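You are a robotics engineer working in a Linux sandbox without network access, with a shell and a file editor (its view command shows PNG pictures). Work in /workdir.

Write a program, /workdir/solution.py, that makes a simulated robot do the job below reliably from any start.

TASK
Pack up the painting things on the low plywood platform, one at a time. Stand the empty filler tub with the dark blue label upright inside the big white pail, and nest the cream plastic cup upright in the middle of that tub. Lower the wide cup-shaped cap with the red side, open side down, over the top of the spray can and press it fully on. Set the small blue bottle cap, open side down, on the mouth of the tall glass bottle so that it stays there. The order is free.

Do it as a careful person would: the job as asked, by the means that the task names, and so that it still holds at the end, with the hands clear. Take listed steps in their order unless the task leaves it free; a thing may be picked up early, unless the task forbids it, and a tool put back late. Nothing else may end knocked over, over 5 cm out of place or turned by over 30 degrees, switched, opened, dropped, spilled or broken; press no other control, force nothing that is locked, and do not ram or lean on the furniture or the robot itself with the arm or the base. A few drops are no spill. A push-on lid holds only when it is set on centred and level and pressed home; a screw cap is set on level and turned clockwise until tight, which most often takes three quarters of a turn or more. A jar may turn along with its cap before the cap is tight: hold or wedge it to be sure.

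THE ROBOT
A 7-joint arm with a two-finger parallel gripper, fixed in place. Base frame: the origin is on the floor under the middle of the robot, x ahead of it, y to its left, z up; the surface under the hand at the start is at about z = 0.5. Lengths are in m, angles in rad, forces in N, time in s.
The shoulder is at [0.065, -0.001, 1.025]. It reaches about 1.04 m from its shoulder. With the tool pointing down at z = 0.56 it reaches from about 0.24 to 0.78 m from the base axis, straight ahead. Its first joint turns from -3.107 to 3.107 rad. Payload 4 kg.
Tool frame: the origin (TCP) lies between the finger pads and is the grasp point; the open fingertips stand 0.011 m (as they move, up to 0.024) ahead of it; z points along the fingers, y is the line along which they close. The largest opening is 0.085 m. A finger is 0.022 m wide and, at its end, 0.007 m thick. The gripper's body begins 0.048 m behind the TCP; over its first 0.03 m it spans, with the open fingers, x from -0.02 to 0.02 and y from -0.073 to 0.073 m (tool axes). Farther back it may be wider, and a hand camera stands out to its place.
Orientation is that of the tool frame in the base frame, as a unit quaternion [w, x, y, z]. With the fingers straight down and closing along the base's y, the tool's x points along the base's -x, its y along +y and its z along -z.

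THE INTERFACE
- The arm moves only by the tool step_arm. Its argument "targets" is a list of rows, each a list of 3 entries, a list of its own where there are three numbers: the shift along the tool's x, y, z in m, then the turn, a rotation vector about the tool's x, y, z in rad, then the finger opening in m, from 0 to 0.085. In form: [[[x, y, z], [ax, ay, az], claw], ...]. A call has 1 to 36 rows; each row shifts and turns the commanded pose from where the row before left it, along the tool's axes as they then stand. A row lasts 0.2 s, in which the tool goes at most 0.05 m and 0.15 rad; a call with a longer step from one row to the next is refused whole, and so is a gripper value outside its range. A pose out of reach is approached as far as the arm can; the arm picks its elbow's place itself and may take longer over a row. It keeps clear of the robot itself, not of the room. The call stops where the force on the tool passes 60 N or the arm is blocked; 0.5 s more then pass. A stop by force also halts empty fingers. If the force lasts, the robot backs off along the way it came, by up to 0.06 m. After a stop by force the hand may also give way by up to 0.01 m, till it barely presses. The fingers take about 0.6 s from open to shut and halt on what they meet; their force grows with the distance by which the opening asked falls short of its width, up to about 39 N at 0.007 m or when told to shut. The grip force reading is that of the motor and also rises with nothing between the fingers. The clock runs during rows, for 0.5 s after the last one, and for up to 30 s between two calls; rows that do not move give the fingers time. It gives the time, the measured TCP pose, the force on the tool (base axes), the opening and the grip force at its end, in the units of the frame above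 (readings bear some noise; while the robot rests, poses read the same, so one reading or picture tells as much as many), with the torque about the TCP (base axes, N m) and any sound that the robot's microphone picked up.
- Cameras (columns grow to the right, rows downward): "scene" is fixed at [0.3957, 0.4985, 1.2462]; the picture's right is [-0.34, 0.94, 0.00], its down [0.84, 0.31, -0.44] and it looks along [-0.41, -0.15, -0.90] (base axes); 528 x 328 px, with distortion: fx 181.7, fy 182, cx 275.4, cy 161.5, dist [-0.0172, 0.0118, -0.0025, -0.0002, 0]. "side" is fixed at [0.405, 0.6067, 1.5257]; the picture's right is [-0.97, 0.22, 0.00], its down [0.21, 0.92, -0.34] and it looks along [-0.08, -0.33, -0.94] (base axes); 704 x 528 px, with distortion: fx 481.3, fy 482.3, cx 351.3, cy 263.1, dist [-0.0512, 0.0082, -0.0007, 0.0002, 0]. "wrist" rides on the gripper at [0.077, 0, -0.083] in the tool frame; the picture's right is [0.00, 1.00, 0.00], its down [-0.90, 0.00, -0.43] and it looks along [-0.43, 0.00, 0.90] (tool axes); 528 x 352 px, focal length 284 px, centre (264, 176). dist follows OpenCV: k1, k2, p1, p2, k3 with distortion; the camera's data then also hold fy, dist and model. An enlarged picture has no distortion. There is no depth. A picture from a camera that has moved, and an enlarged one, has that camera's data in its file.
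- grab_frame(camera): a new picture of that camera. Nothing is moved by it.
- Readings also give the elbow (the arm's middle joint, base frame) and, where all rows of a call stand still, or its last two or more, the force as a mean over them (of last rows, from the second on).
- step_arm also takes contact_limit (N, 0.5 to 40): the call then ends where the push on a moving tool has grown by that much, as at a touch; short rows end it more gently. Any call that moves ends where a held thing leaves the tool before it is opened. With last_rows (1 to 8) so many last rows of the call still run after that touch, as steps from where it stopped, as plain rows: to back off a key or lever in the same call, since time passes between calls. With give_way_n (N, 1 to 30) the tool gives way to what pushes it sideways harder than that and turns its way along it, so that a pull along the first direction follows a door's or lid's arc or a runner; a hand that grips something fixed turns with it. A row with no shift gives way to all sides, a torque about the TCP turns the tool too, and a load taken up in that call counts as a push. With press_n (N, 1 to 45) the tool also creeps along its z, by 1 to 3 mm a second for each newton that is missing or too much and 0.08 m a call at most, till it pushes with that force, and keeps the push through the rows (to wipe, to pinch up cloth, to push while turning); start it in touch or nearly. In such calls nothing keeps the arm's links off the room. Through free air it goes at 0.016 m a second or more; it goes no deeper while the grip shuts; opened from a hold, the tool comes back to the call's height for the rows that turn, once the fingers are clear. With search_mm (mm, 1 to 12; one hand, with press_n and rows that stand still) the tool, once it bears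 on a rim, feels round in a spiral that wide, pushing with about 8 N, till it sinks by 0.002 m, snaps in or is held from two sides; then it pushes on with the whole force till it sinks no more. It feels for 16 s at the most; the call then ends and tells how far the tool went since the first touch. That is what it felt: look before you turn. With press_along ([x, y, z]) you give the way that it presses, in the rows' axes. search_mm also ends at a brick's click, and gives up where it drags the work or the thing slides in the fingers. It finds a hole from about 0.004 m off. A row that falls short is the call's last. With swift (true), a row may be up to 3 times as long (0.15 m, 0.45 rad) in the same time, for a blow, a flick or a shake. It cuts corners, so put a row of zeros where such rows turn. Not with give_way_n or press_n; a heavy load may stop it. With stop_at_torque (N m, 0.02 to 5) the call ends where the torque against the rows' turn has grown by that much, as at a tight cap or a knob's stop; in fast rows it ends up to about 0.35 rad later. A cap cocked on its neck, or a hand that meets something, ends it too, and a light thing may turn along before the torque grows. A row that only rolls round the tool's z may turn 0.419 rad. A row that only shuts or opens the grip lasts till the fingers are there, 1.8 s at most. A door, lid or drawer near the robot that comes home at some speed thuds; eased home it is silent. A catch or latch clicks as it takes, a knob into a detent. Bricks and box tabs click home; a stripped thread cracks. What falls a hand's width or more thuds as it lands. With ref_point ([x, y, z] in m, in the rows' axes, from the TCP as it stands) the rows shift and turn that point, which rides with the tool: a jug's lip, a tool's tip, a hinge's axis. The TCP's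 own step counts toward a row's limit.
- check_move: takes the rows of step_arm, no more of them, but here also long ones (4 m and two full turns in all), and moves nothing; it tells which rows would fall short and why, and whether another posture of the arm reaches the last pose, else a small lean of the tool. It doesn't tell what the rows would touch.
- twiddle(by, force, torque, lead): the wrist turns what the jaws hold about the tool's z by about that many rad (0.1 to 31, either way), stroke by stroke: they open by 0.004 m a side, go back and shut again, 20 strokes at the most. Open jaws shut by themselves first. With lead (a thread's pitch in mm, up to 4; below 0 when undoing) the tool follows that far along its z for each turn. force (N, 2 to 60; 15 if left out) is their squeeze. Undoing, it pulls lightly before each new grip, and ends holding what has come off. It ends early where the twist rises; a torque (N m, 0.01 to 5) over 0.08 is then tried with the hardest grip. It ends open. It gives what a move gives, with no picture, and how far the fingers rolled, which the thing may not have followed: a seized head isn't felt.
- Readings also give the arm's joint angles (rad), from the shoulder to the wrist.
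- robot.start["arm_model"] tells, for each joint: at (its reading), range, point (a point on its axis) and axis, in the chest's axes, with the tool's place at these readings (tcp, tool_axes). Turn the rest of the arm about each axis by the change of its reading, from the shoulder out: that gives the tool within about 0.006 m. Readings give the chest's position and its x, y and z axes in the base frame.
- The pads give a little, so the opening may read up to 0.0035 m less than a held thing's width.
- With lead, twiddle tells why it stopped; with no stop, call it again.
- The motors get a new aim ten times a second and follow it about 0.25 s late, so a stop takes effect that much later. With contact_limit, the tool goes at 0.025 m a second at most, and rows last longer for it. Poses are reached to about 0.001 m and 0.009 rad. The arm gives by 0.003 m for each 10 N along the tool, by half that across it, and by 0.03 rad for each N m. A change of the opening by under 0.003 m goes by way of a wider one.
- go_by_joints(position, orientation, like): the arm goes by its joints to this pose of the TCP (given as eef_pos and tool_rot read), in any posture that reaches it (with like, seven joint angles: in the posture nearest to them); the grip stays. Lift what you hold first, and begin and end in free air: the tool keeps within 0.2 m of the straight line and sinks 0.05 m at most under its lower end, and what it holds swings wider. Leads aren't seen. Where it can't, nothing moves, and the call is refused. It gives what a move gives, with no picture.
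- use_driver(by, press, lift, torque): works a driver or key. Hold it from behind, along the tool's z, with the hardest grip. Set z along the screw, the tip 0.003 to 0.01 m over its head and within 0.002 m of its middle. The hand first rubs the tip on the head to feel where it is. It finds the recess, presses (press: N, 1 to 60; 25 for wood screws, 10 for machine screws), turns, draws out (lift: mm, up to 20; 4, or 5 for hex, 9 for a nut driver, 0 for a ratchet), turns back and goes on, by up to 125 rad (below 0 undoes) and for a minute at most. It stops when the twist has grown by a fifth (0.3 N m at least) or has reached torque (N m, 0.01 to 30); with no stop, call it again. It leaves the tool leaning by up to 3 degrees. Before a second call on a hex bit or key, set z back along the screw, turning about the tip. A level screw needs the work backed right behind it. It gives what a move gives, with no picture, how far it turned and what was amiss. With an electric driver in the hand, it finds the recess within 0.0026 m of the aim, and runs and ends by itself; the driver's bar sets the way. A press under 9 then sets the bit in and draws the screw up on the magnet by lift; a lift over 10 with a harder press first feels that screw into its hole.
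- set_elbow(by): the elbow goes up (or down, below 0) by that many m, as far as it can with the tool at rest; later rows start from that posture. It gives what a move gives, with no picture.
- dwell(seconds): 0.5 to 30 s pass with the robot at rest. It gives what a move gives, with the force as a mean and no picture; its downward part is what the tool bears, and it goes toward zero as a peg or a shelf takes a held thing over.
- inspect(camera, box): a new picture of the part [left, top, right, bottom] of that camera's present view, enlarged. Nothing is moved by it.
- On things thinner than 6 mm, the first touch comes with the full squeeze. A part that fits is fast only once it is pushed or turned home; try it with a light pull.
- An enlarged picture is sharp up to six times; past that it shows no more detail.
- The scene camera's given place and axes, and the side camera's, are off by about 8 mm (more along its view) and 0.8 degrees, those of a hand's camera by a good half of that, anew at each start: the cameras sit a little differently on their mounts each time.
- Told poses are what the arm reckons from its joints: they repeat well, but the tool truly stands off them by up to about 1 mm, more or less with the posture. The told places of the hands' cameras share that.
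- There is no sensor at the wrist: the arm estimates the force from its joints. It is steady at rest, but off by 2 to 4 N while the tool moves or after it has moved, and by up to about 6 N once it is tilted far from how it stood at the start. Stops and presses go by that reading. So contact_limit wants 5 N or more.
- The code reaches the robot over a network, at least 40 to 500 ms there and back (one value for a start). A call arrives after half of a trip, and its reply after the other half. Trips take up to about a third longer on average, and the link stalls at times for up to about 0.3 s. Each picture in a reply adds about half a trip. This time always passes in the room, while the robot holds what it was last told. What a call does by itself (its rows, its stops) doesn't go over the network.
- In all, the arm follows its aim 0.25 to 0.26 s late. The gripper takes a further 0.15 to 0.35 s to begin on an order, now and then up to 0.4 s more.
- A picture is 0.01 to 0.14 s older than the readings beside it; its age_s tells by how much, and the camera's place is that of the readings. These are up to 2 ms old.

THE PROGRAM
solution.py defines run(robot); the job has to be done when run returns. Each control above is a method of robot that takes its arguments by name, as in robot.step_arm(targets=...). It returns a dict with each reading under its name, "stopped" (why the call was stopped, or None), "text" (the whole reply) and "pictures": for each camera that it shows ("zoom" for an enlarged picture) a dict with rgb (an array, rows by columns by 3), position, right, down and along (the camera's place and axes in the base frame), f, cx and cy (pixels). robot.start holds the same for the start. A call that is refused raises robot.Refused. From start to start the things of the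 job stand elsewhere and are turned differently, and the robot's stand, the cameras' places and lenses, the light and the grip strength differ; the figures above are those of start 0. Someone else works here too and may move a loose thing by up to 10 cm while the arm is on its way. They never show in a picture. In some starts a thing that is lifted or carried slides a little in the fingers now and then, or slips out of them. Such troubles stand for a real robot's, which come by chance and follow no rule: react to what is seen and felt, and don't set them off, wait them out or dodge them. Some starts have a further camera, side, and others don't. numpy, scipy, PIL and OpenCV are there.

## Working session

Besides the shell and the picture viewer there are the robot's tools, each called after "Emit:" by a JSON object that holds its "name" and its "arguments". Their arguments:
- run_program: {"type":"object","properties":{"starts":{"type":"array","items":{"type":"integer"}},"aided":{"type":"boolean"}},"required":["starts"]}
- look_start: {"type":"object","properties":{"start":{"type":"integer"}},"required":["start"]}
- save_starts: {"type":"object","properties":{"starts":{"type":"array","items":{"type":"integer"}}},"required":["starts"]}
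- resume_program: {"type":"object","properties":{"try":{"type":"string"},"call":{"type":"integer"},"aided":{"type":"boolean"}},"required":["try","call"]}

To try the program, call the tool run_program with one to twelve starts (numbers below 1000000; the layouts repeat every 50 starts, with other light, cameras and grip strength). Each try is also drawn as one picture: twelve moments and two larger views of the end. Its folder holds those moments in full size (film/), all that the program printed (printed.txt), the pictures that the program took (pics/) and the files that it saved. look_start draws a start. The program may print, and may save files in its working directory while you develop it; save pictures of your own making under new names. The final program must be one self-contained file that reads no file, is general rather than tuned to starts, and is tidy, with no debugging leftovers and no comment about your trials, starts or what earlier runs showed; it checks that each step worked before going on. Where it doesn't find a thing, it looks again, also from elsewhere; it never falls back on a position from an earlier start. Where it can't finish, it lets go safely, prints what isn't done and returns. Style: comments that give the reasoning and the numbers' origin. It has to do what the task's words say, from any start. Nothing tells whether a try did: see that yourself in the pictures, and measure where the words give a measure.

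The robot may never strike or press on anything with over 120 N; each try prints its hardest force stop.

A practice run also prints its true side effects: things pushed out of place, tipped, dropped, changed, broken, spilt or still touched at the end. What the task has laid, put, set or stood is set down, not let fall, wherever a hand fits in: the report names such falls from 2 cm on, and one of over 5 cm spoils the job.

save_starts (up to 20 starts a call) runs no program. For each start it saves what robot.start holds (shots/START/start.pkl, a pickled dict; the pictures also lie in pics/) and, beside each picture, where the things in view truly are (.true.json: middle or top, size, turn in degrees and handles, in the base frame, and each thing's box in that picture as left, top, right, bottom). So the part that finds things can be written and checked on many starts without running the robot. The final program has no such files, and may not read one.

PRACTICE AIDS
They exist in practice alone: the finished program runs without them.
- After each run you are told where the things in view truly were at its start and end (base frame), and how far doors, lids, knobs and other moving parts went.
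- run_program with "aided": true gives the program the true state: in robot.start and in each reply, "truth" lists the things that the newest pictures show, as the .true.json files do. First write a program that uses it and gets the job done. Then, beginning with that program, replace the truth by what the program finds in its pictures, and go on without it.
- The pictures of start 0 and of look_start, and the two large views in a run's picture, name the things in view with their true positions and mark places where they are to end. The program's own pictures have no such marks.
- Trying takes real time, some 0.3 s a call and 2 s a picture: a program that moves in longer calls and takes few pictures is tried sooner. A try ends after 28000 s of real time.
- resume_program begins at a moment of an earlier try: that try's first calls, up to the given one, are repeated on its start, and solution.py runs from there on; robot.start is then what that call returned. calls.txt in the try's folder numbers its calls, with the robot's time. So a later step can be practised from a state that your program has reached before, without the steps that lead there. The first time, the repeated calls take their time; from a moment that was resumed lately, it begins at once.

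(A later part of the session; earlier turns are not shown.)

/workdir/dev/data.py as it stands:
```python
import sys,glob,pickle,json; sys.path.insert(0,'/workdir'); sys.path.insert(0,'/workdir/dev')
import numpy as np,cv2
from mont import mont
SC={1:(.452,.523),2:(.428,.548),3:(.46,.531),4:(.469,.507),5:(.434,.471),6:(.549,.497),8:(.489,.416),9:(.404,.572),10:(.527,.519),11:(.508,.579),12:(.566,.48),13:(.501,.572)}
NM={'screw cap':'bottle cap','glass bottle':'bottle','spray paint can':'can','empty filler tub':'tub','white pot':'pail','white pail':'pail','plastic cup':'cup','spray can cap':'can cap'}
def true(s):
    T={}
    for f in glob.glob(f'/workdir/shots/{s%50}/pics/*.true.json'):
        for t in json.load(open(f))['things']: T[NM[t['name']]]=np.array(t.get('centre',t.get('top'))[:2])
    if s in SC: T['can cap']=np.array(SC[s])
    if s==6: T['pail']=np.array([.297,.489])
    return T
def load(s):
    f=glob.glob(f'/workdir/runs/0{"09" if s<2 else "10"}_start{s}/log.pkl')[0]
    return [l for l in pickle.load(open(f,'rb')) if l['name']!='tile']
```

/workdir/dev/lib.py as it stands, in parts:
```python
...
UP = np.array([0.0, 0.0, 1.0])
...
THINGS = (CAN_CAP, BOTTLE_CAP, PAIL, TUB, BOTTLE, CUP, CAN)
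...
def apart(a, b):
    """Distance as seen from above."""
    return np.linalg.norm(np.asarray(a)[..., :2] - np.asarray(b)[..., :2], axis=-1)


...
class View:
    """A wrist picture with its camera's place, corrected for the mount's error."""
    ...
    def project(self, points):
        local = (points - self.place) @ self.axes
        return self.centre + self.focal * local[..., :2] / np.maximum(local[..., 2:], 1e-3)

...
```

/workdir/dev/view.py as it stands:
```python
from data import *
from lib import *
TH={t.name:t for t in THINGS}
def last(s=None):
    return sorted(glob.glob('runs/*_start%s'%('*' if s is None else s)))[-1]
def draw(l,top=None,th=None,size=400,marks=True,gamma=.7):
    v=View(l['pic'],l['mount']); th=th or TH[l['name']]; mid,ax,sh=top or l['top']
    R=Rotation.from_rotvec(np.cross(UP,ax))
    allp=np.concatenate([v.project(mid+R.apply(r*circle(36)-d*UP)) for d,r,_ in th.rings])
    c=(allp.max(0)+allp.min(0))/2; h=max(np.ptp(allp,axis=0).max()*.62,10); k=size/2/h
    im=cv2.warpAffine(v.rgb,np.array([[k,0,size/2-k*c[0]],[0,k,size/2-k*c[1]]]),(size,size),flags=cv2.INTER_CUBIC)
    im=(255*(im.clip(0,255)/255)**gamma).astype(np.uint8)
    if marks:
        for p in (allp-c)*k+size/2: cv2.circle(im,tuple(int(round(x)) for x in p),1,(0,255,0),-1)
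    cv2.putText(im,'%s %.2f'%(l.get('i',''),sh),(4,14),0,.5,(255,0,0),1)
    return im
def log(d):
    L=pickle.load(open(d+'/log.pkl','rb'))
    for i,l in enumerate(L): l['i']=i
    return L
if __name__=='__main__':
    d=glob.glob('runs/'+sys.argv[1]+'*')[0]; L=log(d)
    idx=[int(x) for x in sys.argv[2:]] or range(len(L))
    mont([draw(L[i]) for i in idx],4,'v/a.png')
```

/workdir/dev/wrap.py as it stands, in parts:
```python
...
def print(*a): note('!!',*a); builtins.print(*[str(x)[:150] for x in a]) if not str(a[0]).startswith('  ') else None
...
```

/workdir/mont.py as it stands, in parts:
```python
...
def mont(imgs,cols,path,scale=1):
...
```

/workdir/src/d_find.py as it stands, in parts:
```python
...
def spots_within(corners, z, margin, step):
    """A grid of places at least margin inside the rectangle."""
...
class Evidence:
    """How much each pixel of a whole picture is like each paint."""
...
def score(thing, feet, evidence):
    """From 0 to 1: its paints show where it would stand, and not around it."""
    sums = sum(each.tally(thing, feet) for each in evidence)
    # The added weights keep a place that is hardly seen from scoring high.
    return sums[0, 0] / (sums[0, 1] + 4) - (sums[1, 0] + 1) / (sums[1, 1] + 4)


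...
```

```bash
cd /workdir; cut -c1-170 runs/025_start3/trace.txt
```

```text
  survey 0 []
> pick tub 0.155 0.0 0.0 call 20 t 38.3
  #0 tub d[-2.3  0.3  0. ] tilt 0.0 sh 0.80 true err [-0.7 -1.   0.6] tilt 0 w 0.03 0.1
  #1 tub d[0.2 0.1 0. ] tilt 0.0 sh 0.67 true err [-0.5 -1.   0.6] tilt 0 w 0.03 0.0
  #2 tub* d[-0.2 -0.6  1.4] tilt 1.7 sh 0.72 true err [-2.7 -1.6  1. ] tilt 0 w 0.0564 0.0
  #3 tub* d[-0.2 -0.9  1.5] tilt 1.7 sh 0.72 true err [-3.  -1.8  1.4] tilt 0 w 0.0564 0.0
> seat tub call 33 t 77.1
  #4 pail d[-1.6  0.1  0. ] tilt 0.0 sh 0.80 true err [ 0.3 -1.6  0.1] tilt 0 w 0.0564 0.2
  #5 tub* d[-0.1 -0.2  1. ] tilt 0.6 sh 0.69 true err [ 0.2 -2.3  0.2] tilt 0 w 0.0564 0.0
!! tub: the tub has slipped out of the hand
> let_go call 39 t 93.1
  call 40 step_arm stopped:  ['heard: thud'] [0.2479, 0.5076, 0.8397] [0.0, 0.2, 0.4] 0.03 t 95.6
> survey call 41 t 98.0
  survey 1 ['tub MISSING']
  survey 2 ['tub MISSING']
> confirm tub call 61 t 130.5
  #6 tub* d[-0.8  0.1  0.7] tilt 7.6 sh 0.92 true err [-7.4 -3.1  1.9] tilt 0 w 0.0852 0.0
> survey call 63 t 140.7
  survey 3 []
> pick cup 0.407 0.05 0.0 call 72 t 155.6
  #7 cup d[-5.2 -2.1  0. ] tilt 0.0 sh 0.72 true err [-0.5 -2.1  0.6] tilt 0 w 0.0303 0.0
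  #8 cup d[-0.  -0.1  0. ] tilt 0.0 sh 0.52 true err [-0.6 -2.2  0.6] tilt 0 w 0.0303 0.0
  #9 cup* d[ 1.2 -0.1  2. ] tilt 0.8 sh 0.68 true err [ 0.4 -0.8  1.6] tilt 1 w 0.0471 0.0
  #10 cup* d[ 1.1 -0.4  1.8] tilt 1.0 sh 0.69 true err [ 0.8 -0.3  1.6] tilt 1 w 0.0471 0.0
> set_aside call 85 t 185.7
  #11 cup* d[ 1.  -0.3  1.7] tilt 1.6 sh 0.71 true err [ 0.4 -0.2  1. ] tilt 1 w 0.0471 0.2
!! cup: the cup has slipped out of the hand
> let_go call 89 t 204.4
> survey call 91 t 208.9
  survey 4 []
> pick cup 0.246 0.0 0.0 call 101 t 224.6
  #12 cup d[-6.3 -0.9  0. ] tilt 0.0 sh 0.69 true err [-0.1 -1.5  0.6] tilt 0 w 0.0303 0.1
  #13 cup d[-0.6  0.1  0. ] tilt 0.0 sh 0.58 true err [-0.7 -1.4  0.6] tilt 0 w 0.0303 0.1
  #14 cup* d[-1.4 -1.  -0.8] tilt 1.5 sh 0.72 true err [-3.  -1.2 -1.2] tilt 1 w 0.0471 0.1
  #15 cup* d[ 1.4 -0.4  1.6] tilt 0.9 sh 0.73 true err [ 0.8 -1.4  1.2] tilt 1 w 0.0471 0.1
> seat cup call 114 t 256.0
  #16 tub d[-0.9 -0.3  0. ] tilt 0.0 sh 0.91 true err [ 0.3 -0.9  0.6] tilt 0 w 0.0471 0.0
  #17 cup* d[-0.4 -1.6 -0.9] tilt 1.2 sh 0.71 true err [-0.4 -2.7 -1.6] tilt 1 w 0.0471 0.0
!! cup: the cup has slipped out of the hand
> let_go call 120 t 273.9
  call 121 step_arm stopped:  ['heard: thud'] [0.2506, 0.5072, 0.7393] [1.1, -0.1, 0.0] 0.03 t 276.1
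> survey call 122 t 278.4
  survey 5 ['cup OFF 351', 'spray can OFF 487']
> pick cup 0.534 0.0 0.0 call 132 t 293.1
  #18 cup d[-13.9   9.5   0. ] tilt 0.0 sh 0.14 true err [ 225.9 -247.3   -9.4] tilt 3 w 0.03 0.0
!! cup: the cup is not where it was
> survey call 136 t 302.2
  survey 6 ['cup OFF 351', 'spray can OFF 438']
> pick cup 0.534 0.0 0.0 call 145 t 316.2
  #19 cup d[ 8.5 -6.6  0. ] tilt 0.0 sh 0.11 true err [ 248.4 -263.4   -9.4] tilt 3 w 0.0303 0.0
!! cup: the cup is not where it was
> survey call 149 t 326.5
  survey 7 ['cup OFF 351', 'spray can OFF 438']
> pick bottle cap 0.638 0.0 0.0 call 158 t 340.4
  #20 bottle cap d[-1.7  1.5  0. ] tilt 0.0 sh 0.98 true err [-0.4 -0.8  0.1] tilt 0 w 0.0459 0.0
  #21 bottle cap d[-0.   0.4  0. ] tilt 0.0 sh 1.00 true err [-0.4 -0.5  0.1] tilt 0 w 0.0459 0.1
  #22 bottle cap* d[ 0.1 -1.  -0.7] tilt 0.5 sh 1.00 true err [-0.3 -1.7 -0.6] tilt 0 w 0.0321 24.5
  #23 bottle cap* d[ 0.   0.1 -0.1] tilt 0.3 sh 1.00 true err [ 0.2 -0.9 -0.2] tilt 0 w 0.0321 24.1
> seat bottle cap call 171 t 373.1
  call 173 step_arm stopped: stopped in row 7: the held thing left the tool; the commande ['heard: thud'] [0.4904, 0.3845, 0.926] [1.5, 0.4, -0.4] 0.0 t 378.7
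!! bottle cap: a move was cut short (stopped in row 7: the held thing left the tool; the commanded pose is now the measured one)
> let_go call 173 t 378.7
> survey call 175 t 383.2
  survey 8 ['cup OFF 351', 'spray can OFF 487']
> pick bottle cap 0.562 0.0 0.0 call 184 t 396.6
  #24 bottle cap d[0.1 3.3 0. ] tilt 0.0 sh 1.00 true err [-0.4 -0.9  0.1] tilt 0 w 0.0465 0.1
  #25 bottle cap d[0.2 0.1 0. ] tilt 0.0 sh 1.00 true err [-0.2 -0.9  0.1] tilt 0 w 0.0465 0.0
  #26 bottle cap* d[-0.4 -1.  -1. ] tilt 0.5 sh 0.99 true err [-0.5 -1.1 -0.9] tilt 0 w 0.0312 23.7
  #27 bottle cap* d[ 0.1 -0.3  0.4] tilt 0.1 sh 0.99 true err [ 0.2 -1.5  0.1] tilt 0 w 0.0312 23.9
> seat bottle cap call 197 t 428.4
  #28 glass bottle d[-3.3 -1.   0. ] tilt 0.0 sh 1.00 true err [ 0.2 -1.   0.1] tilt 0 w 0.0312 23.8
  #29 glass bottle d[-0.1 -0.4  0. ] tilt 0.0 sh 1.00 true err [ 0.2 -1.4  0.1] tilt 0 w 0.0312 23.4
  #30 bottle cap* d[ 0.1  0.2 -1.1] tilt 0.2 sh 0.99 true err [-0.  -1.7 -0.1] tilt 0 w 0.0312 23.6
  #31 bottle cap* d[-0.  -0.1 -0.7] tilt 0.3 sh 0.96 true err [ 0.2 -1.4 -0.6] tilt 0 w 0.0312 23.8
  #32 bottle cap* d[ 0.1  0.1 -1.4] tilt 0.5 sh 0.94 true err [-0.2 -1.8 -0.2] tilt 1 w 0.0312 23.9
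> let_go call 212 t 455.7
> confirm bottle cap call 214 t 460.7
  #33 bottle cap* d[ 0.3  0.  -1.6] tilt 0.7 sh 1.00 true err [ 0.4 -1.3 -1.3] tilt 1 w 0.0465 0.1
> survey call 216 t 462.8
  survey 9 ['cup OFF 351', 'spray can OFF 442']
> pick spray can's cap 0.726 0.0 0.0 call 225 t 478.0
  #34 spray can's cap d[-1.6  1.3  0. ] tilt 0.0 sh 0.56 true err [ 0.5 -1.2  0.1] tilt 0 w 0.0852 0.1
  #35 spray can's cap d[-0.3  0.9  0. ] tilt 0.0 sh 0.56 true err [ 0.2 -0.2  0.1] tilt 0 w 0.0852 0.2
  #36 spray can's cap* d[ 0.1 -1.4 -0.8] tilt 0.9 sh 0.99 true err [-0.7 -2.1 -0.7] tilt 0 w 0.066 24.0
  #37 spray can's cap* d[-0.   0.1  0.1] tilt 0.8 sh 1.00 true err [-1.1 -1.8 -0. ] tilt 0 w 0.066 23.9
> set_aside call 238 t 509.2
  #38 spray can's cap* d[-0.3 -0.3 -1.5] tilt 0.7 sh 0.97 true err [ 0.2 -2.  -1.3] tilt 1 w 0.0651 21.6
  #39 spray can's cap* d[ 0.  -0.3 -0.7] tilt 0.7 sh 1.00 true err [-0.4 -2.3 -0.2] tilt 1 w 0.0651 21.5
  call 244 step_arm stopped: stopped in row 2: the force on the tool changed by as much a [] [0.4447, 0.5398, 0.5423] [1.0, 0.4, 0.3] 0.0651 t 530.1
> let_go call 244 t 530.1
> pick spray can's cap 0.958 0.0 0.0 call 246 t 534.6
  #40 spray can's cap d[ 0.9 -0.1  0. ] tilt 0.0 sh 0.60 true err [ 0.3 -1.   0.1] tilt 0 w 0.0852 0.1
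  #41 spray can's cap d[-0.1  0.3  0. ] tilt 0.0 sh 0.61 true err [ 0.2 -0.6  0.1] tilt 0 w 0.0852 0.1
  #42 spray can's cap* d[ 0.2 -1.  -0.9] tilt 0.7 sh 0.99 true err [-0.7 -2.  -0.8] tilt 0 w 0.0648 23.4
  #43 spray can's cap* d[ 0.1 -0.2 -0.1] tilt 0.7 sh 0.99 true err [-0.2 -1.7 -0.5] tilt 0 w 0.0648 24.1
> set_aside call 260 t 563.1
  #44 spray can's cap* d[-0.2 -0.1 -0.9] tilt 0.7 sh 0.98 true err [-0.4 -2.3 -0.7] tilt 0 w 0.0648 23.3
  #45 spray can's cap* d[-0.1 -0.1 -0.8] tilt 0.4 sh 0.99 true err [-0.1 -1.7 -0.7] tilt 0 w 0.0648 24.1
> let_go call 266 t 584.4
!! spray can's cap: the spray can's cap cannot be held so that it fits its place
> survey call 268 t 588.6
  survey 10 ['cup OFF 351', 'spray can OFF 487']
> pick spray can's cap 0.958 0.0 0.0 call 278 t 604.9
  #46 spray can's cap d[1.1 0.8 0. ] tilt 0.0 sh 0.57 true err [-0.4 -1.   0.1] tilt 0 w 0.0852 0.0
  #47 spray can's cap d[-0.   0.3  0. ] tilt 0.0 sh 0.59 true err [-0.5 -0.8  0.1] tilt 0 w 0.0852 0.1
  #48 spray can's cap* d[ 0.3 -1.2 -1.1] tilt 0.7 sh 0.99 true err [-0.5 -2.  -1. ] tilt 0 w 0.0648 23.7
  #49 spray can's cap* d[-0.2  0.3  0.1] tilt 0.7 sh 0.99 true err [ 0.  -2.  -1.1] tilt 0 w 0.0648 23.8
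> seat spray can's cap call 291 t 635.8
  #50 spray can d[-8.7 -4.2  0. ] tilt 0.0 sh 0.32 true err [-3.840e+02  3.062e+02  1.000e-01] tilt 0 w 0.0648 23.0
!! spray can's cap: the spray can is not where it was
> set_aside call 294 t 643.0
  #51 spray can's cap* d[ 1.6  2.  -3.4] tilt 1.9 sh 0.97 true err [-0.4 -1.9 -0.7] tilt 1 w 0.0648 23.7
  #52 spray can's cap* d[ 0.2 -0.1 -0.9] tilt 0.3 sh 0.98 true err [-0.4 -1.6 -0.9] tilt 1 w 0.0648 23.0
  call 299 step_arm stopped: stopped in row 3: the force on the tool changed by as much a [] [0.3734, 0.3555, 0.5448] [0.4, 0.5, 2.2] 0.0648 t 662.8
> let_go call 299 t 662.8
> survey call 301 t 667.1
  survey 11 ['cup OFF 351', 'spray can MISSING']
  survey 12 ['cup OFF 454']
> pick spray can's cap 0.855 0.0 0.0 call 322 t 701.4
  #53 spray can's cap d[-1.9 -2.2  0. ] tilt 0.0 sh 0.56 true err [ 0.4 -1.4  0.1] tilt 0 w 0.0852 0.1
  #54 spray can's cap d[-0.2  0.2  0. ] tilt 0.0 sh 0.58 true err [ 0.1 -1.1  0.1] tilt 0 w 0.0852 0.0
  #55 spray can's cap* d[-0.2 -1.2 -1.2] tilt 0.8 sh 0.99 true err [-0.6 -2.3 -1.1] tilt 0 w 0.0648 23.2
  #56 spray can's cap* d[ 0.3 -0.1  0.2] tilt 0.7 sh 0.97 true err [-0.3 -2.   0. ] tilt 0 w 0.0648 23.9
> seat spray can's cap call 335 t 734.3
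  #57 spray can d[ 0.3 -0.6  0. ] tilt 0.0 sh 0.88 true err [-0.3 -1.3  0.1] tilt 0 w 0.0648 23.1
  #58 spray can d[-0.2 -0.3  0. ] tilt 0.0 sh 0.92 true err [-0.4 -1.6  0.1] tilt 0 w 0.0648 23.4
  #59 spray can's cap* d[ 0.3  0.2 -1.6] tilt 0.6 sh 0.98 true err [-1.4 -1.6 -0.8] tilt 0 w 0.0648 23.8
  #60 spray can's cap* d[ 0.  -0.1 -0.8] tilt 0.4 sh 0.98 true err [-1.  -1.5 -1. ] tilt 0 w 0.0648 23.5
  #61 spray can's cap* d[-0.2 -0.2 -1.6] tilt 0.3 sh 0.98 true err [-1.2 -1.2 -1.1] tilt 0 w 0.0648 24.0
  call 347 step_arm stopped: stopped in row 3: the force on the tool changed by as much a [] [0.4977, 0.2108, 0.688] [-0.4, 0.6, 1.5] 0.0648 t 756.9
!!    push 1.5 [497.7 210.8 688. ] False
!!    push 4.4 [497.8 210.9 687.8] False
!!    push 9.1 [498.  211.  687.7] False
  call 350 step_arm stopped:  ['heard: snap'] [0.4979, 0.2108, 0.6864] [-2.4, -0.1, 10.9] 0.0648 t 761.5
!!    push 10.9 [497.9 210.8 686.4] True
  #62 spray can's cap* d[ 0.2  0.1 -0.8] tilt 0.8 sh 0.98 true err [-1.  -1.8 -0.6] tilt 0 w 0.0648 23.9
!!    cap over seat 0.5 [-1.1, 0.5, 4.9]
> let_go call 352 t 763.0
> confirm spray can's cap call 354 t 768.3
  #63 spray can's cap* d[ 0.5  0.3 -2. ] tilt 1.6 sh 1.00 true err [-0.2 -0.7 -1.8] tilt 0 w 0.0852 0.0
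mount [ 2.3  0.2 -0.6] [-0.06 -0.    0.06] level 0.5001
```

```bash
cd /workdir; for s in 8 1 2; do echo == $s; grep -v "^  #.*\(bottle cap\|tub\|cup\)" runs/025_start$s/trace.txt | cut -c1-150 | grep -v "^> \(let_go\|survey\)" | tail -n 42; done
```

```text
== 8
  survey 4 []
> pick cup -0.072 0.0 0.0 call 101 t 244.3
> seat cup call 114 t 275.8
!! cup: the cup has slipped out of the hand
  survey 5 ['cup OFF 405', 'spray can MISSING']
  survey 6 ['cup OFF 829']
!! cup: there is no room for the hand at the cup
  survey 7 ['cup OFF 827']
!! cup: there is no room for the hand at the cup
  survey 8 ['cup OFF 101']
!! cup: there is no room for the hand at the cup
  survey 9 ['cup OFF 405', 'spray can OFF 379']
  #18 glass bottle d[-1.9  1.1  0. ] tilt 0.0 sh 0.96 true err [-0.2 -1.   1.2] tilt 0 w 0.0852 0.1
  #19 glass bottle d[-0.1  0.4  0. ] tilt 0.0 sh 0.99 true err [-0.2 -0.6  1.2] tilt 0 w 0.0852 0.1
> pick bottle cap -0.762 0.0 0.0 call 174 t 403.6
> seat bottle cap call 187 t 436.1
  #24 glass bottle d[-0.  -0.6  0. ] tilt 0.0 sh 1.00 true err [-0.3 -1.2  1.2] tilt 0 w 0.0324 26.5
  #25 glass bottle d[0.1 0.  0. ] tilt 0.0 sh 1.00 true err [-0.2 -1.2  1.2] tilt 0 w 0.0324 26.6
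> confirm bottle cap call 204 t 473.7
  survey 10 ['cup OFF 837']
> pick spray can's cap 0.771 0.0 0.0 call 215 t 493.0
  #30 spray can's cap d[-0.5  2.8  0. ] tilt 0.0 sh 0.46 true err [ 0.1 -0.6  1.2] tilt 0 w 0.0852 0.0
  #31 spray can's cap d[ 1.2 -0.4  0. ] tilt 0.0 sh 0.43 true err [ 1.4 -1.   1.2] tilt 0 w 0.0852 0.0
  #32 spray can's cap* d[-0.7 -1.4 -2.1] tilt 0.6 sh 0.99 true err [-0.7 -1.4 -0.9] tilt 0 w 0.066 27.0
  #33 spray can's cap* d[ 0.1 -0.5 -0.5] tilt 0.6 sh 0.99 true err [-0.7 -1.2 -0.6] tilt 0 w 0.066 26.8
> seat spray can's cap call 228 t 525.9
  #34 spray can d[-0.  -2.3  0. ] tilt 0.0 sh 0.74 true err [-0.2 -0.3  1.2] tilt 0 w 0.066 26.9
  #35 spray can d[0.1 0.  0. ] tilt 0.0 sh 0.86 true err [-0.1 -0.3  1.2] tilt 0 w 0.066 26.1
  #36 spray can's cap* d[-0.2  0.3 -2. ] tilt 0.7 sh 0.94 true err [-1.1 -1.1 -1.2] tilt 0 w 0.066 27.0
  #37 spray can's cap* d[ 0.4  0.1 -2. ] tilt 0.7 sh 0.94 true err [-1.7 -1.2 -0.8] tilt 0 w 0.066 26.8
  #38 spray can's cap* d[-0.1  0.  -2.3] tilt 0.6 sh 0.94 true err [-1.6 -1.1 -0.9] tilt 0 w 0.066 26.7
  #39 spray can's cap* d[-0.2  0.  -2.2] tilt 0.6 sh 0.94 true err [-1.6 -1.  -1.1] tilt 0 w 0.066 26.6
!!    push 3.8 [465.8 103.2 689.4] False
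!!    push 7.5 [466.2 103.4 689.3] False
!!    push 11.7 [466.2 103.5 689.2] False
  call 245 step_arm stopped:  ['heard: snap'] [0.4661, 0.1038, 0.6886] [-4.5, -0.1, 14.0] 0.066 t 560.6
!!    push 14.8 [466.1 103.8 688.6] True
  #40 spray can's cap* d[ 0.7  0.  -2.1] tilt 1.2 sh 0.97 true err [-1.9 -1.2 -0.7] tilt 0 w 0.066 26.7
!!    cap over seat 0.2 [-2.8, 0.7, 4.6]
> confirm spray can's cap call 249 t 568.3
  #41 spray can's cap* d[ 2.5 -8.5 -3.5] tilt 0.5 sh 1.00 true err [-0.7 -0.9 -2.3] tilt 0 w 0.0849 0.0
mount [ 4.5 -0.6 -7.5] [-0.14 -0.23 -0.4 ] level 0.5012
== 1
  survey 4 []
  #9 glass bottle d[ 1.6 -2.5  0. ] tilt 0.0 sh 1.00 true err [-0.4  0.9 -0.4] tilt 0 w 0.0853 0.1
  #10 glass bottle d[-0.1  0.1  0. ] tilt 0.0 sh 1.00 true err [-0.4  1.  -0.4] tilt 0 w 0.0853 0.1
> pick cup 1.802 0.35 0.0 call 93 t 198.4
> set_aside call 106 t 225.1
  call 110 step_arm stopped:  ['heard: thud'] [0.7029, 0.1827, 0.613] [0.1, 0.5, 0.2] 0.0476 t 245.1
!! cup: the cup has slipped out of the hand
  survey 5 []
> pick cup 0.359 0.0 0.0 call 122 t 264.5
> seat cup call 135 t 295.3
!! cup: the cup has slipped out of the hand
  survey 6 ['cup OFF 852']
!! cup: there is no room for the hand at the cup
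  survey 7 ['cup OFF 852']
> pick bottle cap 0.436 0.0 0.0 call 162 t 345.3
> seat bottle cap call 175 t 377.7
  #26 glass bottle d[-2.1  1.1  0. ] tilt 0.0 sh 1.00 true err [-0.6  0.9 -0.4] tilt 0 w 0.0316 33.6
  #27 glass bottle d[-0.  -0.1  0. ] tilt 0.0 sh 1.00 true err [-0.6  0.8 -0.4] tilt 0 w 0.0316 33.8
> confirm bottle cap call 192 t 410.2
  survey 8 ['cup OFF 853']
> pick spray can's cap 0.735 0.0 0.0 call 204 t 429.0
  #32 spray can's cap d[1.  1.9 0. ] tilt 0.0 sh 0.61 true err [-1.   0.4 -0.4] tilt 0 w 0.0853 0.1
  #33 spray can's cap d[ 0.5 -0.1  0. ] tilt 0.0 sh 0.60 true err [-0.5  0.3 -0.4] tilt 0 w 0.0853 0.0
  #34 spray can's cap* d[-0.4 -0.2 -0.8] tilt 0.6 sh 0.99 true err [-1.  -0.2 -1.2] tilt 0 w 0.066 34.0
  #35 spray can's cap* d[ 0.   0.1 -0.3] tilt 0.6 sh 0.99 true err [-1.3 -0.1 -1.1] tilt 0 w 0.066 33.5
> seat spray can's cap call 217 t 460.2
  #36 spray can d[-1.5 -4.2  0. ] tilt 0.0 sh 0.90 true err [-0.8 -0.3 -0.4] tilt 0 w 0.066 33.4
  #37 spray can d[0.2 0.  0. ] tilt 0.0 sh 0.90 true err [-0.6 -0.2 -0.4] tilt 0 w 0.066 33.4
  #38 spray can's cap* d[ 0.1 -0.3 -0.9] tilt 0.7 sh 0.98 true err [-0.9 -0.3 -1.6] tilt 0 w 0.066 34.0
  #39 spray can's cap* d[ 0.1 -0.2 -0.6] tilt 0.7 sh 0.98 true err [-0.5 -1.1 -1.3] tilt 0 w 0.066 34.4
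  #40 spray can's cap* d[-0.1 -0.  -0.9] tilt 0.8 sh 0.99 true err [-0.6 -1.1 -1.5] tilt 0 w 0.066 34.3
  #41 spray can's cap* d[ 0.   0.2 -1. ] tilt 0.7 sh 0.99 true err [-1.2 -0.1 -1.6] tilt 0 w 0.066 33.4
!!    push 1.8 [414.2 270.  688.2] False
!!    push 6.0 [414.3 270.1 688.1] False
!!    push 10.2 [414.5 270.3 688. ] False
  call 234 step_arm stopped:  ['heard: snap'] [0.4143, 0.2704, 0.6871] [-4.9, -1.7, 13.3] 0.066 t 489.5
!!    push 12.2 [414.3 270.4 687.1] True
  #42 spray can's cap* d[-0.2  0.2 -0.5] tilt 1.0 sh 0.98 true err [-1.  -0.4 -0.9] tilt 0 w 0.066 33.5
!!    cap over seat 0.3 [-3.5, -0.4, 4.9]
> confirm spray can's cap call 238 t 496.2
  #43 spray can's cap* d[ 0.7  0.1 -1.8] tilt 2.9 sh 1.00 true err [-1.1  0.2 -2.2] tilt 0 w 0.0848 0.2
mount [-4.6 -2.1 -1.6] [ 0.13  0.65 -0.18] level 0.4996
== 2
> pick cup 0.257 0.65 0.0 call 103 t 207.7
!! cup: the cup is not where it was
  survey 5 ['cup OFF 585']
> pick cup 0.242 0.65 0.0 call 116 t 231.4
!! cup: the cup is not where it was
  survey 6 ['cup OFF 573']
> pick cup 0.267 0.65 0.0 call 129 t 257.8
!! cup: the cup is not where it was
  survey 7 ['cup OFF 326', 'spray can MISSING']
  survey 8 ['cup MISSING']
  #16 glass bottle d[-2.6 -0.5  0. ] tilt 0.0 sh 0.99 true err [-0.5  0.3  0.2] tilt 0 w 0.0853 0.1
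  #17 glass bottle d[ 0.3 -0.1  0. ] tilt 0.0 sh 1.00 true err [-0.2  0.2  0.2] tilt 0 w 0.0853 0.0
  #18 spray can d[-0.1  0.1  0. ] tilt 0.0 sh 0.83 true err [-0.3  0.3  0.2] tilt 0 w 0.0853 0.1
  #19 spray can d[0.  0.1 0. ] tilt 0.0 sh 0.97 true err [-0.3  0.5  0.2] tilt 0 w 0.0853 0.0
> pick bottle cap 0.301 0.3 0.0 call 161 t 318.1
> seat bottle cap call 174 t 346.4
  #24 glass bottle d[-0.1  0.1  0. ] tilt 0.0 sh 0.99 true err [-0.3  0.3  0.2] tilt 0 w 0.0325 34.8
  #25 glass bottle d[0.2 0.2 0. ] tilt 0.0 sh 1.00 true err [-0.1  0.4  0.2] tilt 0 w 0.0325 35.1
> confirm bottle cap call 191 t 376.9
  survey 9 ['cup OFF 326', 'spray can MISSING']
  survey 10 ['cup MISSING']
> pick spray can's cap 0.982 0.0 0.0 call 213 t 409.5
  #30 spray can's cap d[-3.3  1.2  0. ] tilt 0.0 sh 0.68 true err [-1.   0.1  0.2] tilt 0 w 0.0853 0.0
  #31 spray can's cap d[0.6 0.1 0. ] tilt 0.0 sh 0.59 true err [-0.4  0.2  0.2] tilt 0 w 0.0853 0.1
  #32 spray can's cap* d[-1.1  0.  -0.7] tilt 0.9 sh 0.99 true err [-0.7  0.  -0.5] tilt 1 w 0.0647 34.5
  #33 spray can's cap* d[ 0.1 -0.1  0.3] tilt 0.8 sh 0.99 true err [-0.9 -0.1 -0.6] tilt 1 w 0.0647 34.2
> seat spray can's cap call 226 t 442.8
  #34 spray can d[-0.2 -0.2  0. ] tilt 0.0 sh 0.78 true err [-0.4  0.   0.2] tilt 0 w 0.0647 34.7
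  #35 spray can d[0.2 0.  0. ] tilt 0.0 sh 0.81 true err [-0.3  0.   0.2] tilt 0 w 0.0647 34.7
  #36 spray can's cap* d[-0.1 -0.  -0.8] tilt 0.6 sh 0.96 true err [-0.7 -0.2 -0.4] tilt 1 w 0.0647 34.7
  #37 spray can's cap* d[-0.1 -0.2 -0.6] tilt 0.7 sh 0.97 true err [-1.2 -0.  -0.7] tilt 1 w 0.0647 34.7
  #38 spray can's cap* d[ 0.1  0.2 -0.7] tilt 0.7 sh 0.99 true err [-0.7 -0.  -0.7] tilt 1 w 0.0647 34.7
!!    push 5.5 [625.8 232.4 687.9] False
!!    push 7.4 [625.8 232.4 687.8] False
!!    push 10.1 [626.4 232.6 688. ] False
  call 241 step_arm stopped:  ['heard: snap'] [0.6268, 0.233, 0.6869] [-4.1, -1.6, 12.3] 0.0647 t 469.5
!!    push 12.8 [626.8 233.  686.9] True
  #39 spray can's cap* d[ 0.3  0.4 -0.7] tilt 1.1 sh 0.94 true err [-0.8 -0.4 -0.1] tilt 0 w 0.0647 34.5
!!    cap over seat 0.4 [-2.1, -0.2, 6.1]
> confirm spray can's cap call 245 t 476.1
  #40 spray can's cap* d[ 0.5  0.4 -1.9] tilt 0.5 sh 1.00 true err [-0.   0.5 -1.6] tilt 0 w 0.0853 0.0
mount [-2.5  2.4  7.9] [-0.02 -0.28  0.1 ] level 0.5002
```

```bash
cd /workdir; sed -n '/pick cup 1.802/,/pick cup 0.359/p' runs/025_start1/trace.txt | cut -c1-150; head -24 runs/025_start8/trace.txt | cut -c1-150;  grep -n "0\.047\|0\.057\|grip(" dev/e[1-8].py | head -30
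```

```text
> pick cup 1.802 0.35 0.0 call 93 t 198.4
  #11 cup d[-3.6  0.   0. ] tilt 0.0 sh 0.70 true err [-0.4  1.4  0.1] tilt 0 w 0.0304 0.0
  #12 cup d[ 0.9 -0.2  0. ] tilt 0.0 sh 0.50 true err [0.5 1.3 0.1] tilt 0 w 0.0304 0.1
  #13 cup* d[-0.1 -0.2  2.6] tilt 3.3 sh 0.71 true err [ 0.5 -0.2  1.7] tilt 1 w 0.0476 0.1
  #14 cup* d[-0.1 -0.   2.9] tilt 3.3 sh 0.72 true err [ 0.3 -0.1  2.4] tilt 1 w 0.0476 0.1
> set_aside call 106 t 225.1
  #15 cup* d[-0.5  0.5  2.1] tilt 1.6 sh 0.76 true err [0.7 0.5 0.8] tilt 1 w 0.0476 0.1
  call 110 step_arm stopped:  ['heard: thud'] [0.7029, 0.1827, 0.613] [0.1, 0.5, 0.2] 0.0476 t 245.1
!! cup: the cup has slipped out of the hand
> let_go call 110 t 245.1
> survey call 112 t 249.2
  survey 5 []
> pick cup 0.359 0.0 0.0 call 122 t 264.5
  survey 0 []
> pick tub -0.03 0.2 0.0 call 20 t 39.9
  #0 tub d[-4.7  2.5  0. ] tilt 0.0 sh 0.64 true err [-1.4  1.2  1.7] tilt 0 w 0.0303 0.1
  #1 tub d[0.9 0.5 0. ] tilt 0.0 sh 0.43 true err [-0.5  1.8  1.7] tilt 0 w 0.0303 0.0
  #2 tub* d[-2.7 -0.5 -3.1] tilt 1.4 sh 0.77 true err [-2.7 -0.2 -2.4] tilt 1 w 0.0576 0.0
  #3 tub* d[0.1 0.2 0.2] tilt 1.1 sh 0.78 true err [-2.2  0.1 -2.1] tilt 1 w 0.0576 0.0
> set_aside call 33 t 81.8
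  #4 tub* d[1.7 0.4 2.2] tilt 1.2 sh 0.66 true err [ 0.1 -0.9  0.1] tilt 2 w 0.0576 0.1
!! tub: the tub has slipped out of the hand
> let_go call 37 t 104.1
> survey call 39 t 109.2
  survey 1 []
> pick tub 0.577 0.0 0.0 call 49 t 127.2
  #5 tub d[-5.4  1.6  0. ] tilt 0.0 sh 0.79 true err [ 0.3 -0.   1.7] tilt 0 w 0.0303 0.0
  #6 tub d[ 0.1 -0.3  0. ] tilt 0.0 sh 0.64 true err [ 0.4 -0.3  1.7] tilt 0 w 0.0303 0.0
  #7 tub* d[-0.1 -0.8 -0.3] tilt 1.1 sh 0.71 true err [-0.1 -0.9  0.4] tilt 1 w 0.0573 0.1
  #8 tub* d[0.9 0.9 1.2] tilt 0.7 sh 0.64 true err [2.7 0.  1.5] tilt 1 w 0.0573 0.1
> seat tub call 62 t 158.6
  #9 pail d[1.4 1.1 0. ] tilt 0.0 sh 0.79 true err [-0.2 -0.7  1.2] tilt 0 w 0.0573 0.0
  #10 tub* d[-0.1 -1.  -0.6] tilt 1.3 sh 0.74 true err [ 0.3 -1.5  0.3] tilt 1 w 0.0573 0.1
!! tub: the tub has slipped out of the hand
> let_go call 68 t 174.8
  call 69 step_arm stopped:  ['heard: thud'] [0.2265, 0.4247, 0.8402] [-1.5, 1.4, -1.5] 0.0297 t 177.4
> survey call 70 t 179.9
dev/e1.py:23:        a.grip(w)
dev/e3.py:7:    for w in (.045,.05,.054,.058,.062,.07): a.grip(w,2)
dev/e3.py:15:    a.grip(0.03); a.move([*pail,.85],R); tell(a,['tub','pail','pot']); a.shot('tub_placed')
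dev/e3.py:18:    for w in (.04,.044,.048,.052,.056,.062): a.grip(w,2)
dev/e3.py:26:    a.grip(0.03); a.move([*pail,.85],R); tell(a,['cup','tub','pail','pot']); a.shot('cup_placed')
dev/e4.py:9:            a.move([*c,top+.05],R,claw=.03); a.move([*c,top+dz],R,step=.015); a.grip(w,3); tell(a,[name])
dev/e4.py:11:            a.move([*c,top+dz+.002],R,step=.01); a.grip(.03); a.move([*c,top+.08],R)
dev/e4.py:15:    a.move([*c,.64],R,claw=.03); a.move([*c,.592],R,step=.015); a.grip(.046,3)
dev/e4.py:20:    a.grip(.03); a.move([*t,.76],R);  tell(a,['cup','tub']); a.shot('z')
dev/e5.py:8:    a.move([.5,.1,.85],R); a.move([*sc,.85],R); a.move([*sc,.6],R); a.move([*sc,.543],R,step=.02); a.grip(0.0); tell(a,['can cap'])
dev/e5.py:15:    a.grip(.085); a.move([*can,.80],R); tell(a,['can']); a.shot('sc_done'); far('x',[*can,.66])
dev/e5.py:17:    a.move([*bc,.80],R,claw=.05); a.move([*bc,.56],R); a.move([*bc,.5265],R,step=.01); a.shot('bc_pre'); a.grip(0.0); tell(a,['screw'])
dev/e5.py:20:    a.grip(.05); a.move([*bo,.83],R); tell(a,['screw','bottle']); a.shot('bc_done'); far('x',[*bo,.76])
dev/e6.py:8:        a.move(polar(.52,az,1.12),az,0.40); a.grip(.085,4); a.shot('survey')
dev/e6.py:10:    a.move(polar(.53,az,.92),az,0.8); a.grip(.085,4); a.shot('cal')
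dev/e6.py:11:    a.move(polar(.62,az,.86),az,0.); a.grip(.085,4); a.shot('cal')
dev/e6.py:13:        a.move(polar(r,az,.86),az+dy,0); a.grip(.085,4); a.shot('cal')
dev/e7.py:5:    a.move(from_polar(.70,1.0,1.15),1.0,1.3); a.grip(.045)
```

```bash
cd /workdir; python3 - <<'E'
import sys; sys.path.insert(0,'dev')
from view import *
L=log('runs/025_start1'); L8=log('runs/025_start8')
ims=[cv2.resize(np.asarray(l['pic']['rgb']),(528,352)) for l in [L[13],L[14],L[15],L[18],L8[2],L8[4]]]
mont(ims,3,'v/a.png')
E
```

```text
(no output)
```

View /workdir/v/a.png

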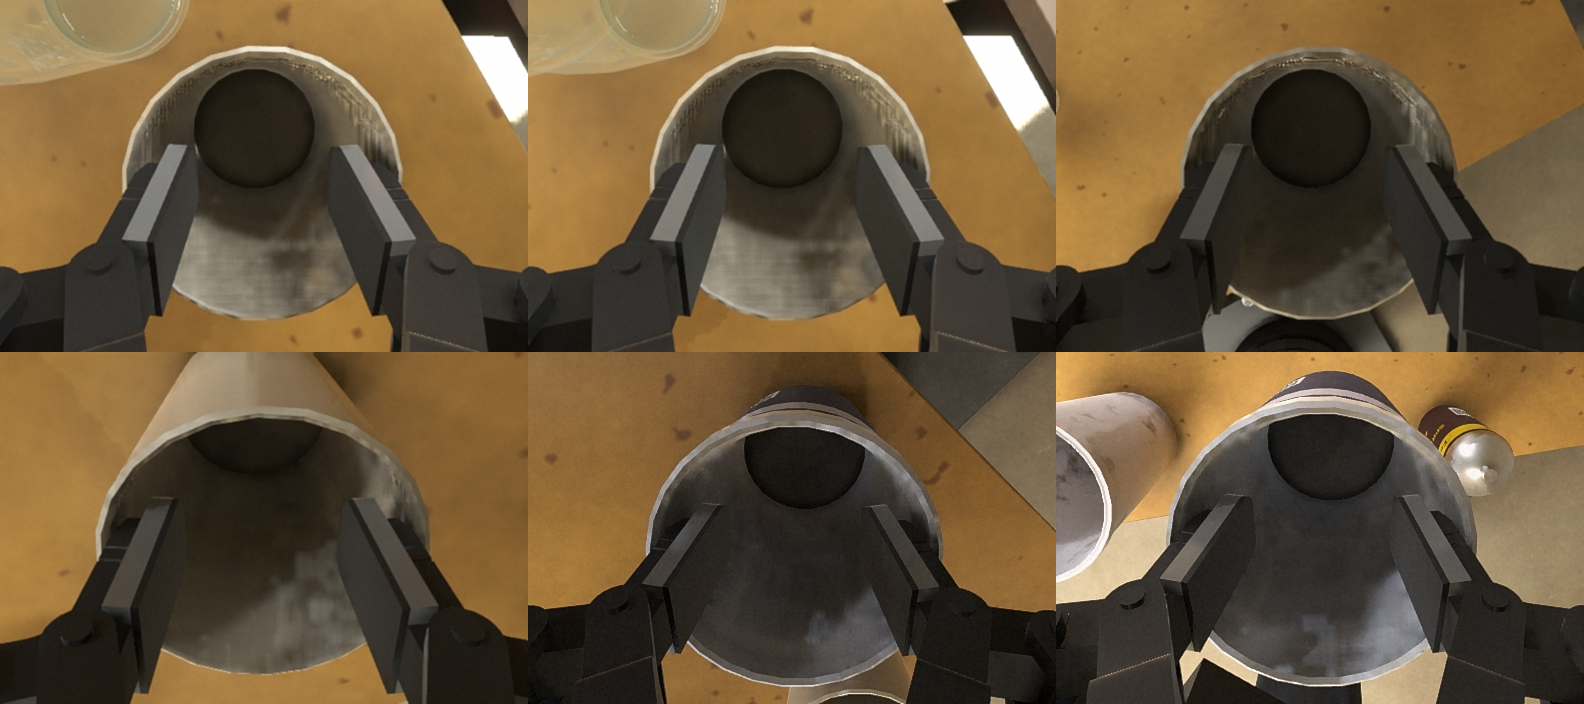

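```bash
cd /workdir; cat > dev/t17.py <<'E'
from view import *
NM={'pail':'white p','tub':'tub','cup':'plastic cup','spray can':'spray paint can',"spray can's cap":'spray can cap','glass bottle':'glass bottle','bottle cap':'screw cap'}
def surveys(pat):
    for d in sorted(glob.glob('runs/'+pat+'*')):
        try: S=pickle.load(open(d+'/sur.pkl','rb'))
        except Exception: continue
        for i,s in enumerate(S):
            s['T']={}
            for n,k in NM.items():
                tr=[s['truth'][x] for x in sorted(s['truth']) if k in x]
                if tr: s['T'][n]=tr[0]
            s['id']='%s %d'%(d[5:],i); yield s
def foot(s,n):
    t=s['T'].get(n)
    if not t: return None
    if 'centre' not in t: return np.r_[t['top'][:2],s['level']]
    if t['foot_top_z'][0]>.502 or t['tilt']>5: return None
    return np.r_[t['centre'][:2],s['level']]
if __name__=='__main__':
  print([t.name for t in THINGS])
  for s in surveys(sys.argv[1]):
    V=[View(p,s['mount']) for p in s['pics']]; spots=spots_within(s['corners'],s['level'],.005,.005); E=[Evidence(v) for v in V]; o=[]
    for t in THINGS:
        sc=score(t,spots,E); f=foot(s,t.name)
        near=apart(spots,f)<.012 if f is not None else np.zeros(len(spots),bool); far=apart(spots,f)>.04 if f is not None else ~near
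        j=np.argmax(np.where(far,sc,-9)); w=[n[:3]+n[-1] for n in NM if foot(s,n) is not None and apart(foot(s,n),spots[j])<.06]
        o.append('%4.2f/%4.2f %-5s'%(sc[near].max(initial=0),sc[j],w[0] if w else ''))
    print(s['id'].ljust(14),len(V),*o)
E
python3 dev/t17.py 025
```

```text
["spray can's cap", 'bottle cap', 'pail', 'tub', 'glass bottle', 'cup', 'spray can']
025_start1 0   9 0.73/0.10 sprp  0.81/0.01 sprp  0.53/0.23       0.55/0.12       0.62/0.15 cupp  0.49/0.28 glae  0.33/0.13 tubb 
025_start1 1   4 0.67/0.08 sprp  0.70/0.00 sprp  0.55/0.21 pail  0.00/0.18       0.57/0.18 glae  0.49/0.33 glae  0.22/0.11      
025_start1 2   9 0.65/0.08 sprp  0.69/0.01 sprp  0.59/0.18 pail  0.00/0.12       0.56/0.13 glae  0.44/0.33 glae  0.28/0.09 cupp 
025_start1 3   4 0.66/0.08 sprp  0.68/0.00 sprp  0.55/0.19 pail  0.00/0.19       0.58/0.18 glae  0.50/0.34 glae  0.19/0.10      
025_start1 4   4 0.67/0.08 sprp  0.69/0.00 sprp  0.57/0.21 pail  0.00/0.19       0.53/0.18 cupp  0.42/0.29 glae  0.22/0.10      
025_start1 5   4 0.67/0.08 sprp  0.70/0.00 sprp  0.58/0.23 pail  0.00/0.19       0.59/0.19 glae  0.46/0.32 glae  0.20/0.11      
025_start1 6   4 0.67/0.08 sprp  0.68/0.00 sprp  0.55/0.17       0.00/0.16       0.59/0.19 glae  0.00/0.34 glae  0.21/0.11      
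025_start1 7   4 0.68/0.08 sprp  0.67/0.00 sprp  0.58/0.19 pail  0.00/0.16       0.58/0.19 glae  0.00/0.32 glae  0.23/0.11      
025_start1 8   4 0.66/0.08 sprp  0.00/0.17       0.57/0.18 pail  0.00/0.15       0.61/0.19 glae  0.00/0.33 glae  0.21/0.11      
025_start2 0   9 0.00/0.64       0.75/-0.01 tubb  0.62/0.23 pail  0.47/0.11       0.51/0.13 cupp  0.56/0.34 glae  0.48/0.12 cupp 
025_start2 1   4 0.60/0.07 sprp  0.63/-0.02 sprp  0.58/0.20 pail  0.00/0.14 pail  0.56/0.20 glae  0.52/0.36 glae  0.41/0.12 cupp 
025_start2 2   9 0.67/0.09 sprp  0.60/-0.01 sprp  0.61/0.18 pail  0.00/0.11       0.56/0.15 glae  0.47/0.33 glae  0.42/0.11 cupp 
025_start2 3   4 0.60/0.06 sprp  0.61/-0.02 sprp  0.58/0.19 pail  0.00/0.13 pail  0.55/0.18 glae  0.53/0.33 glae  0.43/0.13      
025_start2 4   4 0.60/0.08 sprp  0.64/-0.02 sprp  0.57/0.20 pail  0.00/0.14 pail  0.56/0.19 glae  0.00/0.33 glae  0.42/0.14      
025_start2 5   4 0.60/0.07 sprp  0.63/-0.02 sprp  0.57/0.19 pail  0.00/0.14 pail  0.55/0.19 glae  0.00/0.33 glae  0.41/0.14      
025_start2 6   4 0.61/0.07 sprp  0.61/-0.02 sprp  0.55/0.18 pail  0.00/0.14 pail  0.56/0.20 glae  0.00/0.34 glae  0.41/0.14      
025_start2 7   4 0.60/0.07 sprp  0.63/-0.02 sprp  0.56/0.19 pail  0.00/0.14 pail  0.56/0.19 glae  0.00/0.35 glae  0.42/0.14 pail 
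025_start2 8   9 0.67/0.08 sprp  0.59/-0.01 sprp  0.59/0.17 pail  0.00/0.11 pail  0.56/0.14 glae  0.00/0.34 glae  0.43/0.11 pail 
025_start2 9   4 0.60/0.07 sprp  0.00/0.17       0.55/0.18 pail  0.00/0.13       0.57/0.19 glae  0.00/0.34 glae  0.41/0.13      
025_start2 10  9 0.67/0.09 sprp  0.00/0.10       0.59/0.16 pail  0.00/0.11 pail  0.56/0.17 glae  0.00/0.33 glae  0.42/0.10      
025_start3 0   9 0.73/0.11 sprp  0.82/-0.01 sprp  0.52/0.19 pail  0.59/0.12 tubb  0.56/0.16 cupp  0.54/0.28 glae  0.42/0.16 tubb 
025_start3 1   4 0.76/0.09 sprp  0.67/-0.02 sprp  0.55/0.19 pail  0.00/0.14 pail  0.58/0.18 glae  0.51/0.30 glae  0.39/0.11      
025_start3 2   9 0.78/0.09 sprp  0.71/-0.01 sprp  0.57/0.15       0.00/0.11 pail  0.57/0.14 cupp  0.48/0.29 glae  0.41/0.11      
025_start3 3   4 0.75/0.09 sprp  0.68/-0.02 sprp  0.56/0.18 pail  0.00/0.13 pail  0.59/0.19 glae  0.51/0.30 glae  0.42/0.12      
025_start3 4   4 0.76/0.09 sprp  0.67/-0.02 sprp  0.55/0.20 pail  0.00/0.15 pail  0.59/0.19 glae  0.49/0.30 glae  0.41/0.12      
025_start3 5   4 0.75/0.09 sprp  0.66/-0.02 sprp  0.52/0.17       0.00/0.12       0.58/0.19 glae  0.00/0.30 glae  0.39/0.11      
025_start3 6   4 0.76/0.09 sprp  0.66/-0.02 sprp  0.55/0.17       0.00/0.13       0.57/0.18 glae  0.00/0.30 glae  0.40/0.11      
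025_start3 7   4 0.76/0.09 sprp  0.67/-0.02 sprp  0.53/0.16       0.00/0.12       0.58/0.19 glae  0.00/0.29 glae  0.39/0.11      
025_start3 8   4 0.75/0.09 sprp  0.61/-0.02 sprp  0.54/0.16       0.00/0.13       0.59/0.19 glae  0.00/0.29 glae  0.40/0.11      
025_start3 9   4 0.75/0.09 sprp  0.00/0.17       0.54/0.17       0.00/0.12       0.60/0.16 glae  0.00/0.30 glae  0.40/0.11      
025_start3 10  4 0.72/0.08 sprp  0.00/0.17       0.52/0.16       0.00/0.12 pail  0.59/0.16 glae  0.00/0.30 glae  0.41/0.12      
025_start3 11  4 0.53/0.08 sprp  0.00/0.17       0.53/0.16       0.00/0.11       0.58/0.15 glae  0.00/0.28 glae  0.40/0.12      
025_start3 12  9 0.56/0.08 sprp  0.00/0.10       0.55/0.15       0.00/0.09       0.56/0.11 glae  0.00/0.28 glae  0.41/0.12      
025_start8 0   9 0.72/0.08 sprp  0.67/0.00 sprp  0.57/0.19 tubb  0.49/0.15       0.50/0.16 glae  0.51/0.39 glae  0.41/0.10      
025_start8 1   4 0.70/0.08 sprp  0.70/-0.01 sprp  0.60/0.15       0.32/0.17       0.49/0.16 glae  0.50/0.40 glae  0.30/0.18 tubb 
025_start8 2   4 0.69/0.07 sprp  0.71/-0.01 sprp  0.58/0.14       0.00/0.16 pail  0.51/0.17 glae  0.43/0.39 glae  0.31/0.11 cupp 
025_start8 3   9 0.70/0.07 sprp  0.71/-0.00 sprp  0.59/0.18 pail  0.00/0.17 pail  0.50/0.13 glae  0.46/0.37 glae  0.37/0.10 pail 
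025_start8 4   4 0.70/0.07 sprp  0.70/-0.01 sprp  0.59/0.15       0.00/0.18       0.51/0.17 glae  0.50/0.43 glae  0.30/0.11 cupp 
025_start8 5   4 0.70/0.07 sprp  0.72/-0.01 sprp  0.56/0.15       0.00/0.14       0.50/0.17 glae  0.00/0.42 glae  0.32/0.10 pail 
025_start8 6   9 0.71/0.07 sprp  0.72/-0.00 sprp  0.58/0.16 pail  0.00/0.12       0.49/0.14 glae  0.00/0.38 glae  0.38/0.10 pail 
025_start8 7   4 0.70/0.07 sprp  0.71/-0.01 sprp  0.60/0.13       0.00/0.15       0.52/0.16 glae  0.00/0.41 glae  0.30/0.11 pail 
025_start8 8   4 0.70/0.07 sprp  0.71/-0.01 sprp  0.60/0.13       0.00/0.16       0.54/0.17 glae  0.00/0.42 glae  0.31/0.10 pail 
025_start8 9   4 0.70/0.07 sprp  0.73/-0.01 sprp  0.60/0.13       0.00/0.18       0.53/0.17 glae  0.00/0.41 glae  0.32/0.10 pail 
025_start8 10  4 0.70/0.07 sprp  0.00/0.17 glae  0.59/0.14       0.00/0.16       0.53/0.14 glae  0.00/0.42 glae  0.31/0.09      
```

```bash
cd /workdir; cat > dev/t18.py <<'E'
from t17 import *
ims=[]
for s in surveys('025'):
    if not s['id'].endswith(' 4'): continue
    V=[View(p,s['mount']) for p in s['pics']]
    for n in ('spray can','cup'):
      f=foot(s,n)
      if f is None: continue
      for v in V:
        p=v.project(f+TH[n].height/2*UP)
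        if 20<p[0]<508 and 20<p[1]<300:
            M=np.array([[3,0,120-3*p[0]],[0,3,120-3*p[1]]]); im=cv2.warpAffine(v.rgb,M,(240,240),flags=cv2.INTER_CUBIC).clip(0,255).astype(np.uint8); ims.append(im)
print(len(ims)); mont(ims,7,'v/a.png')
E
python3 dev/t18.py
```

```text
26
```

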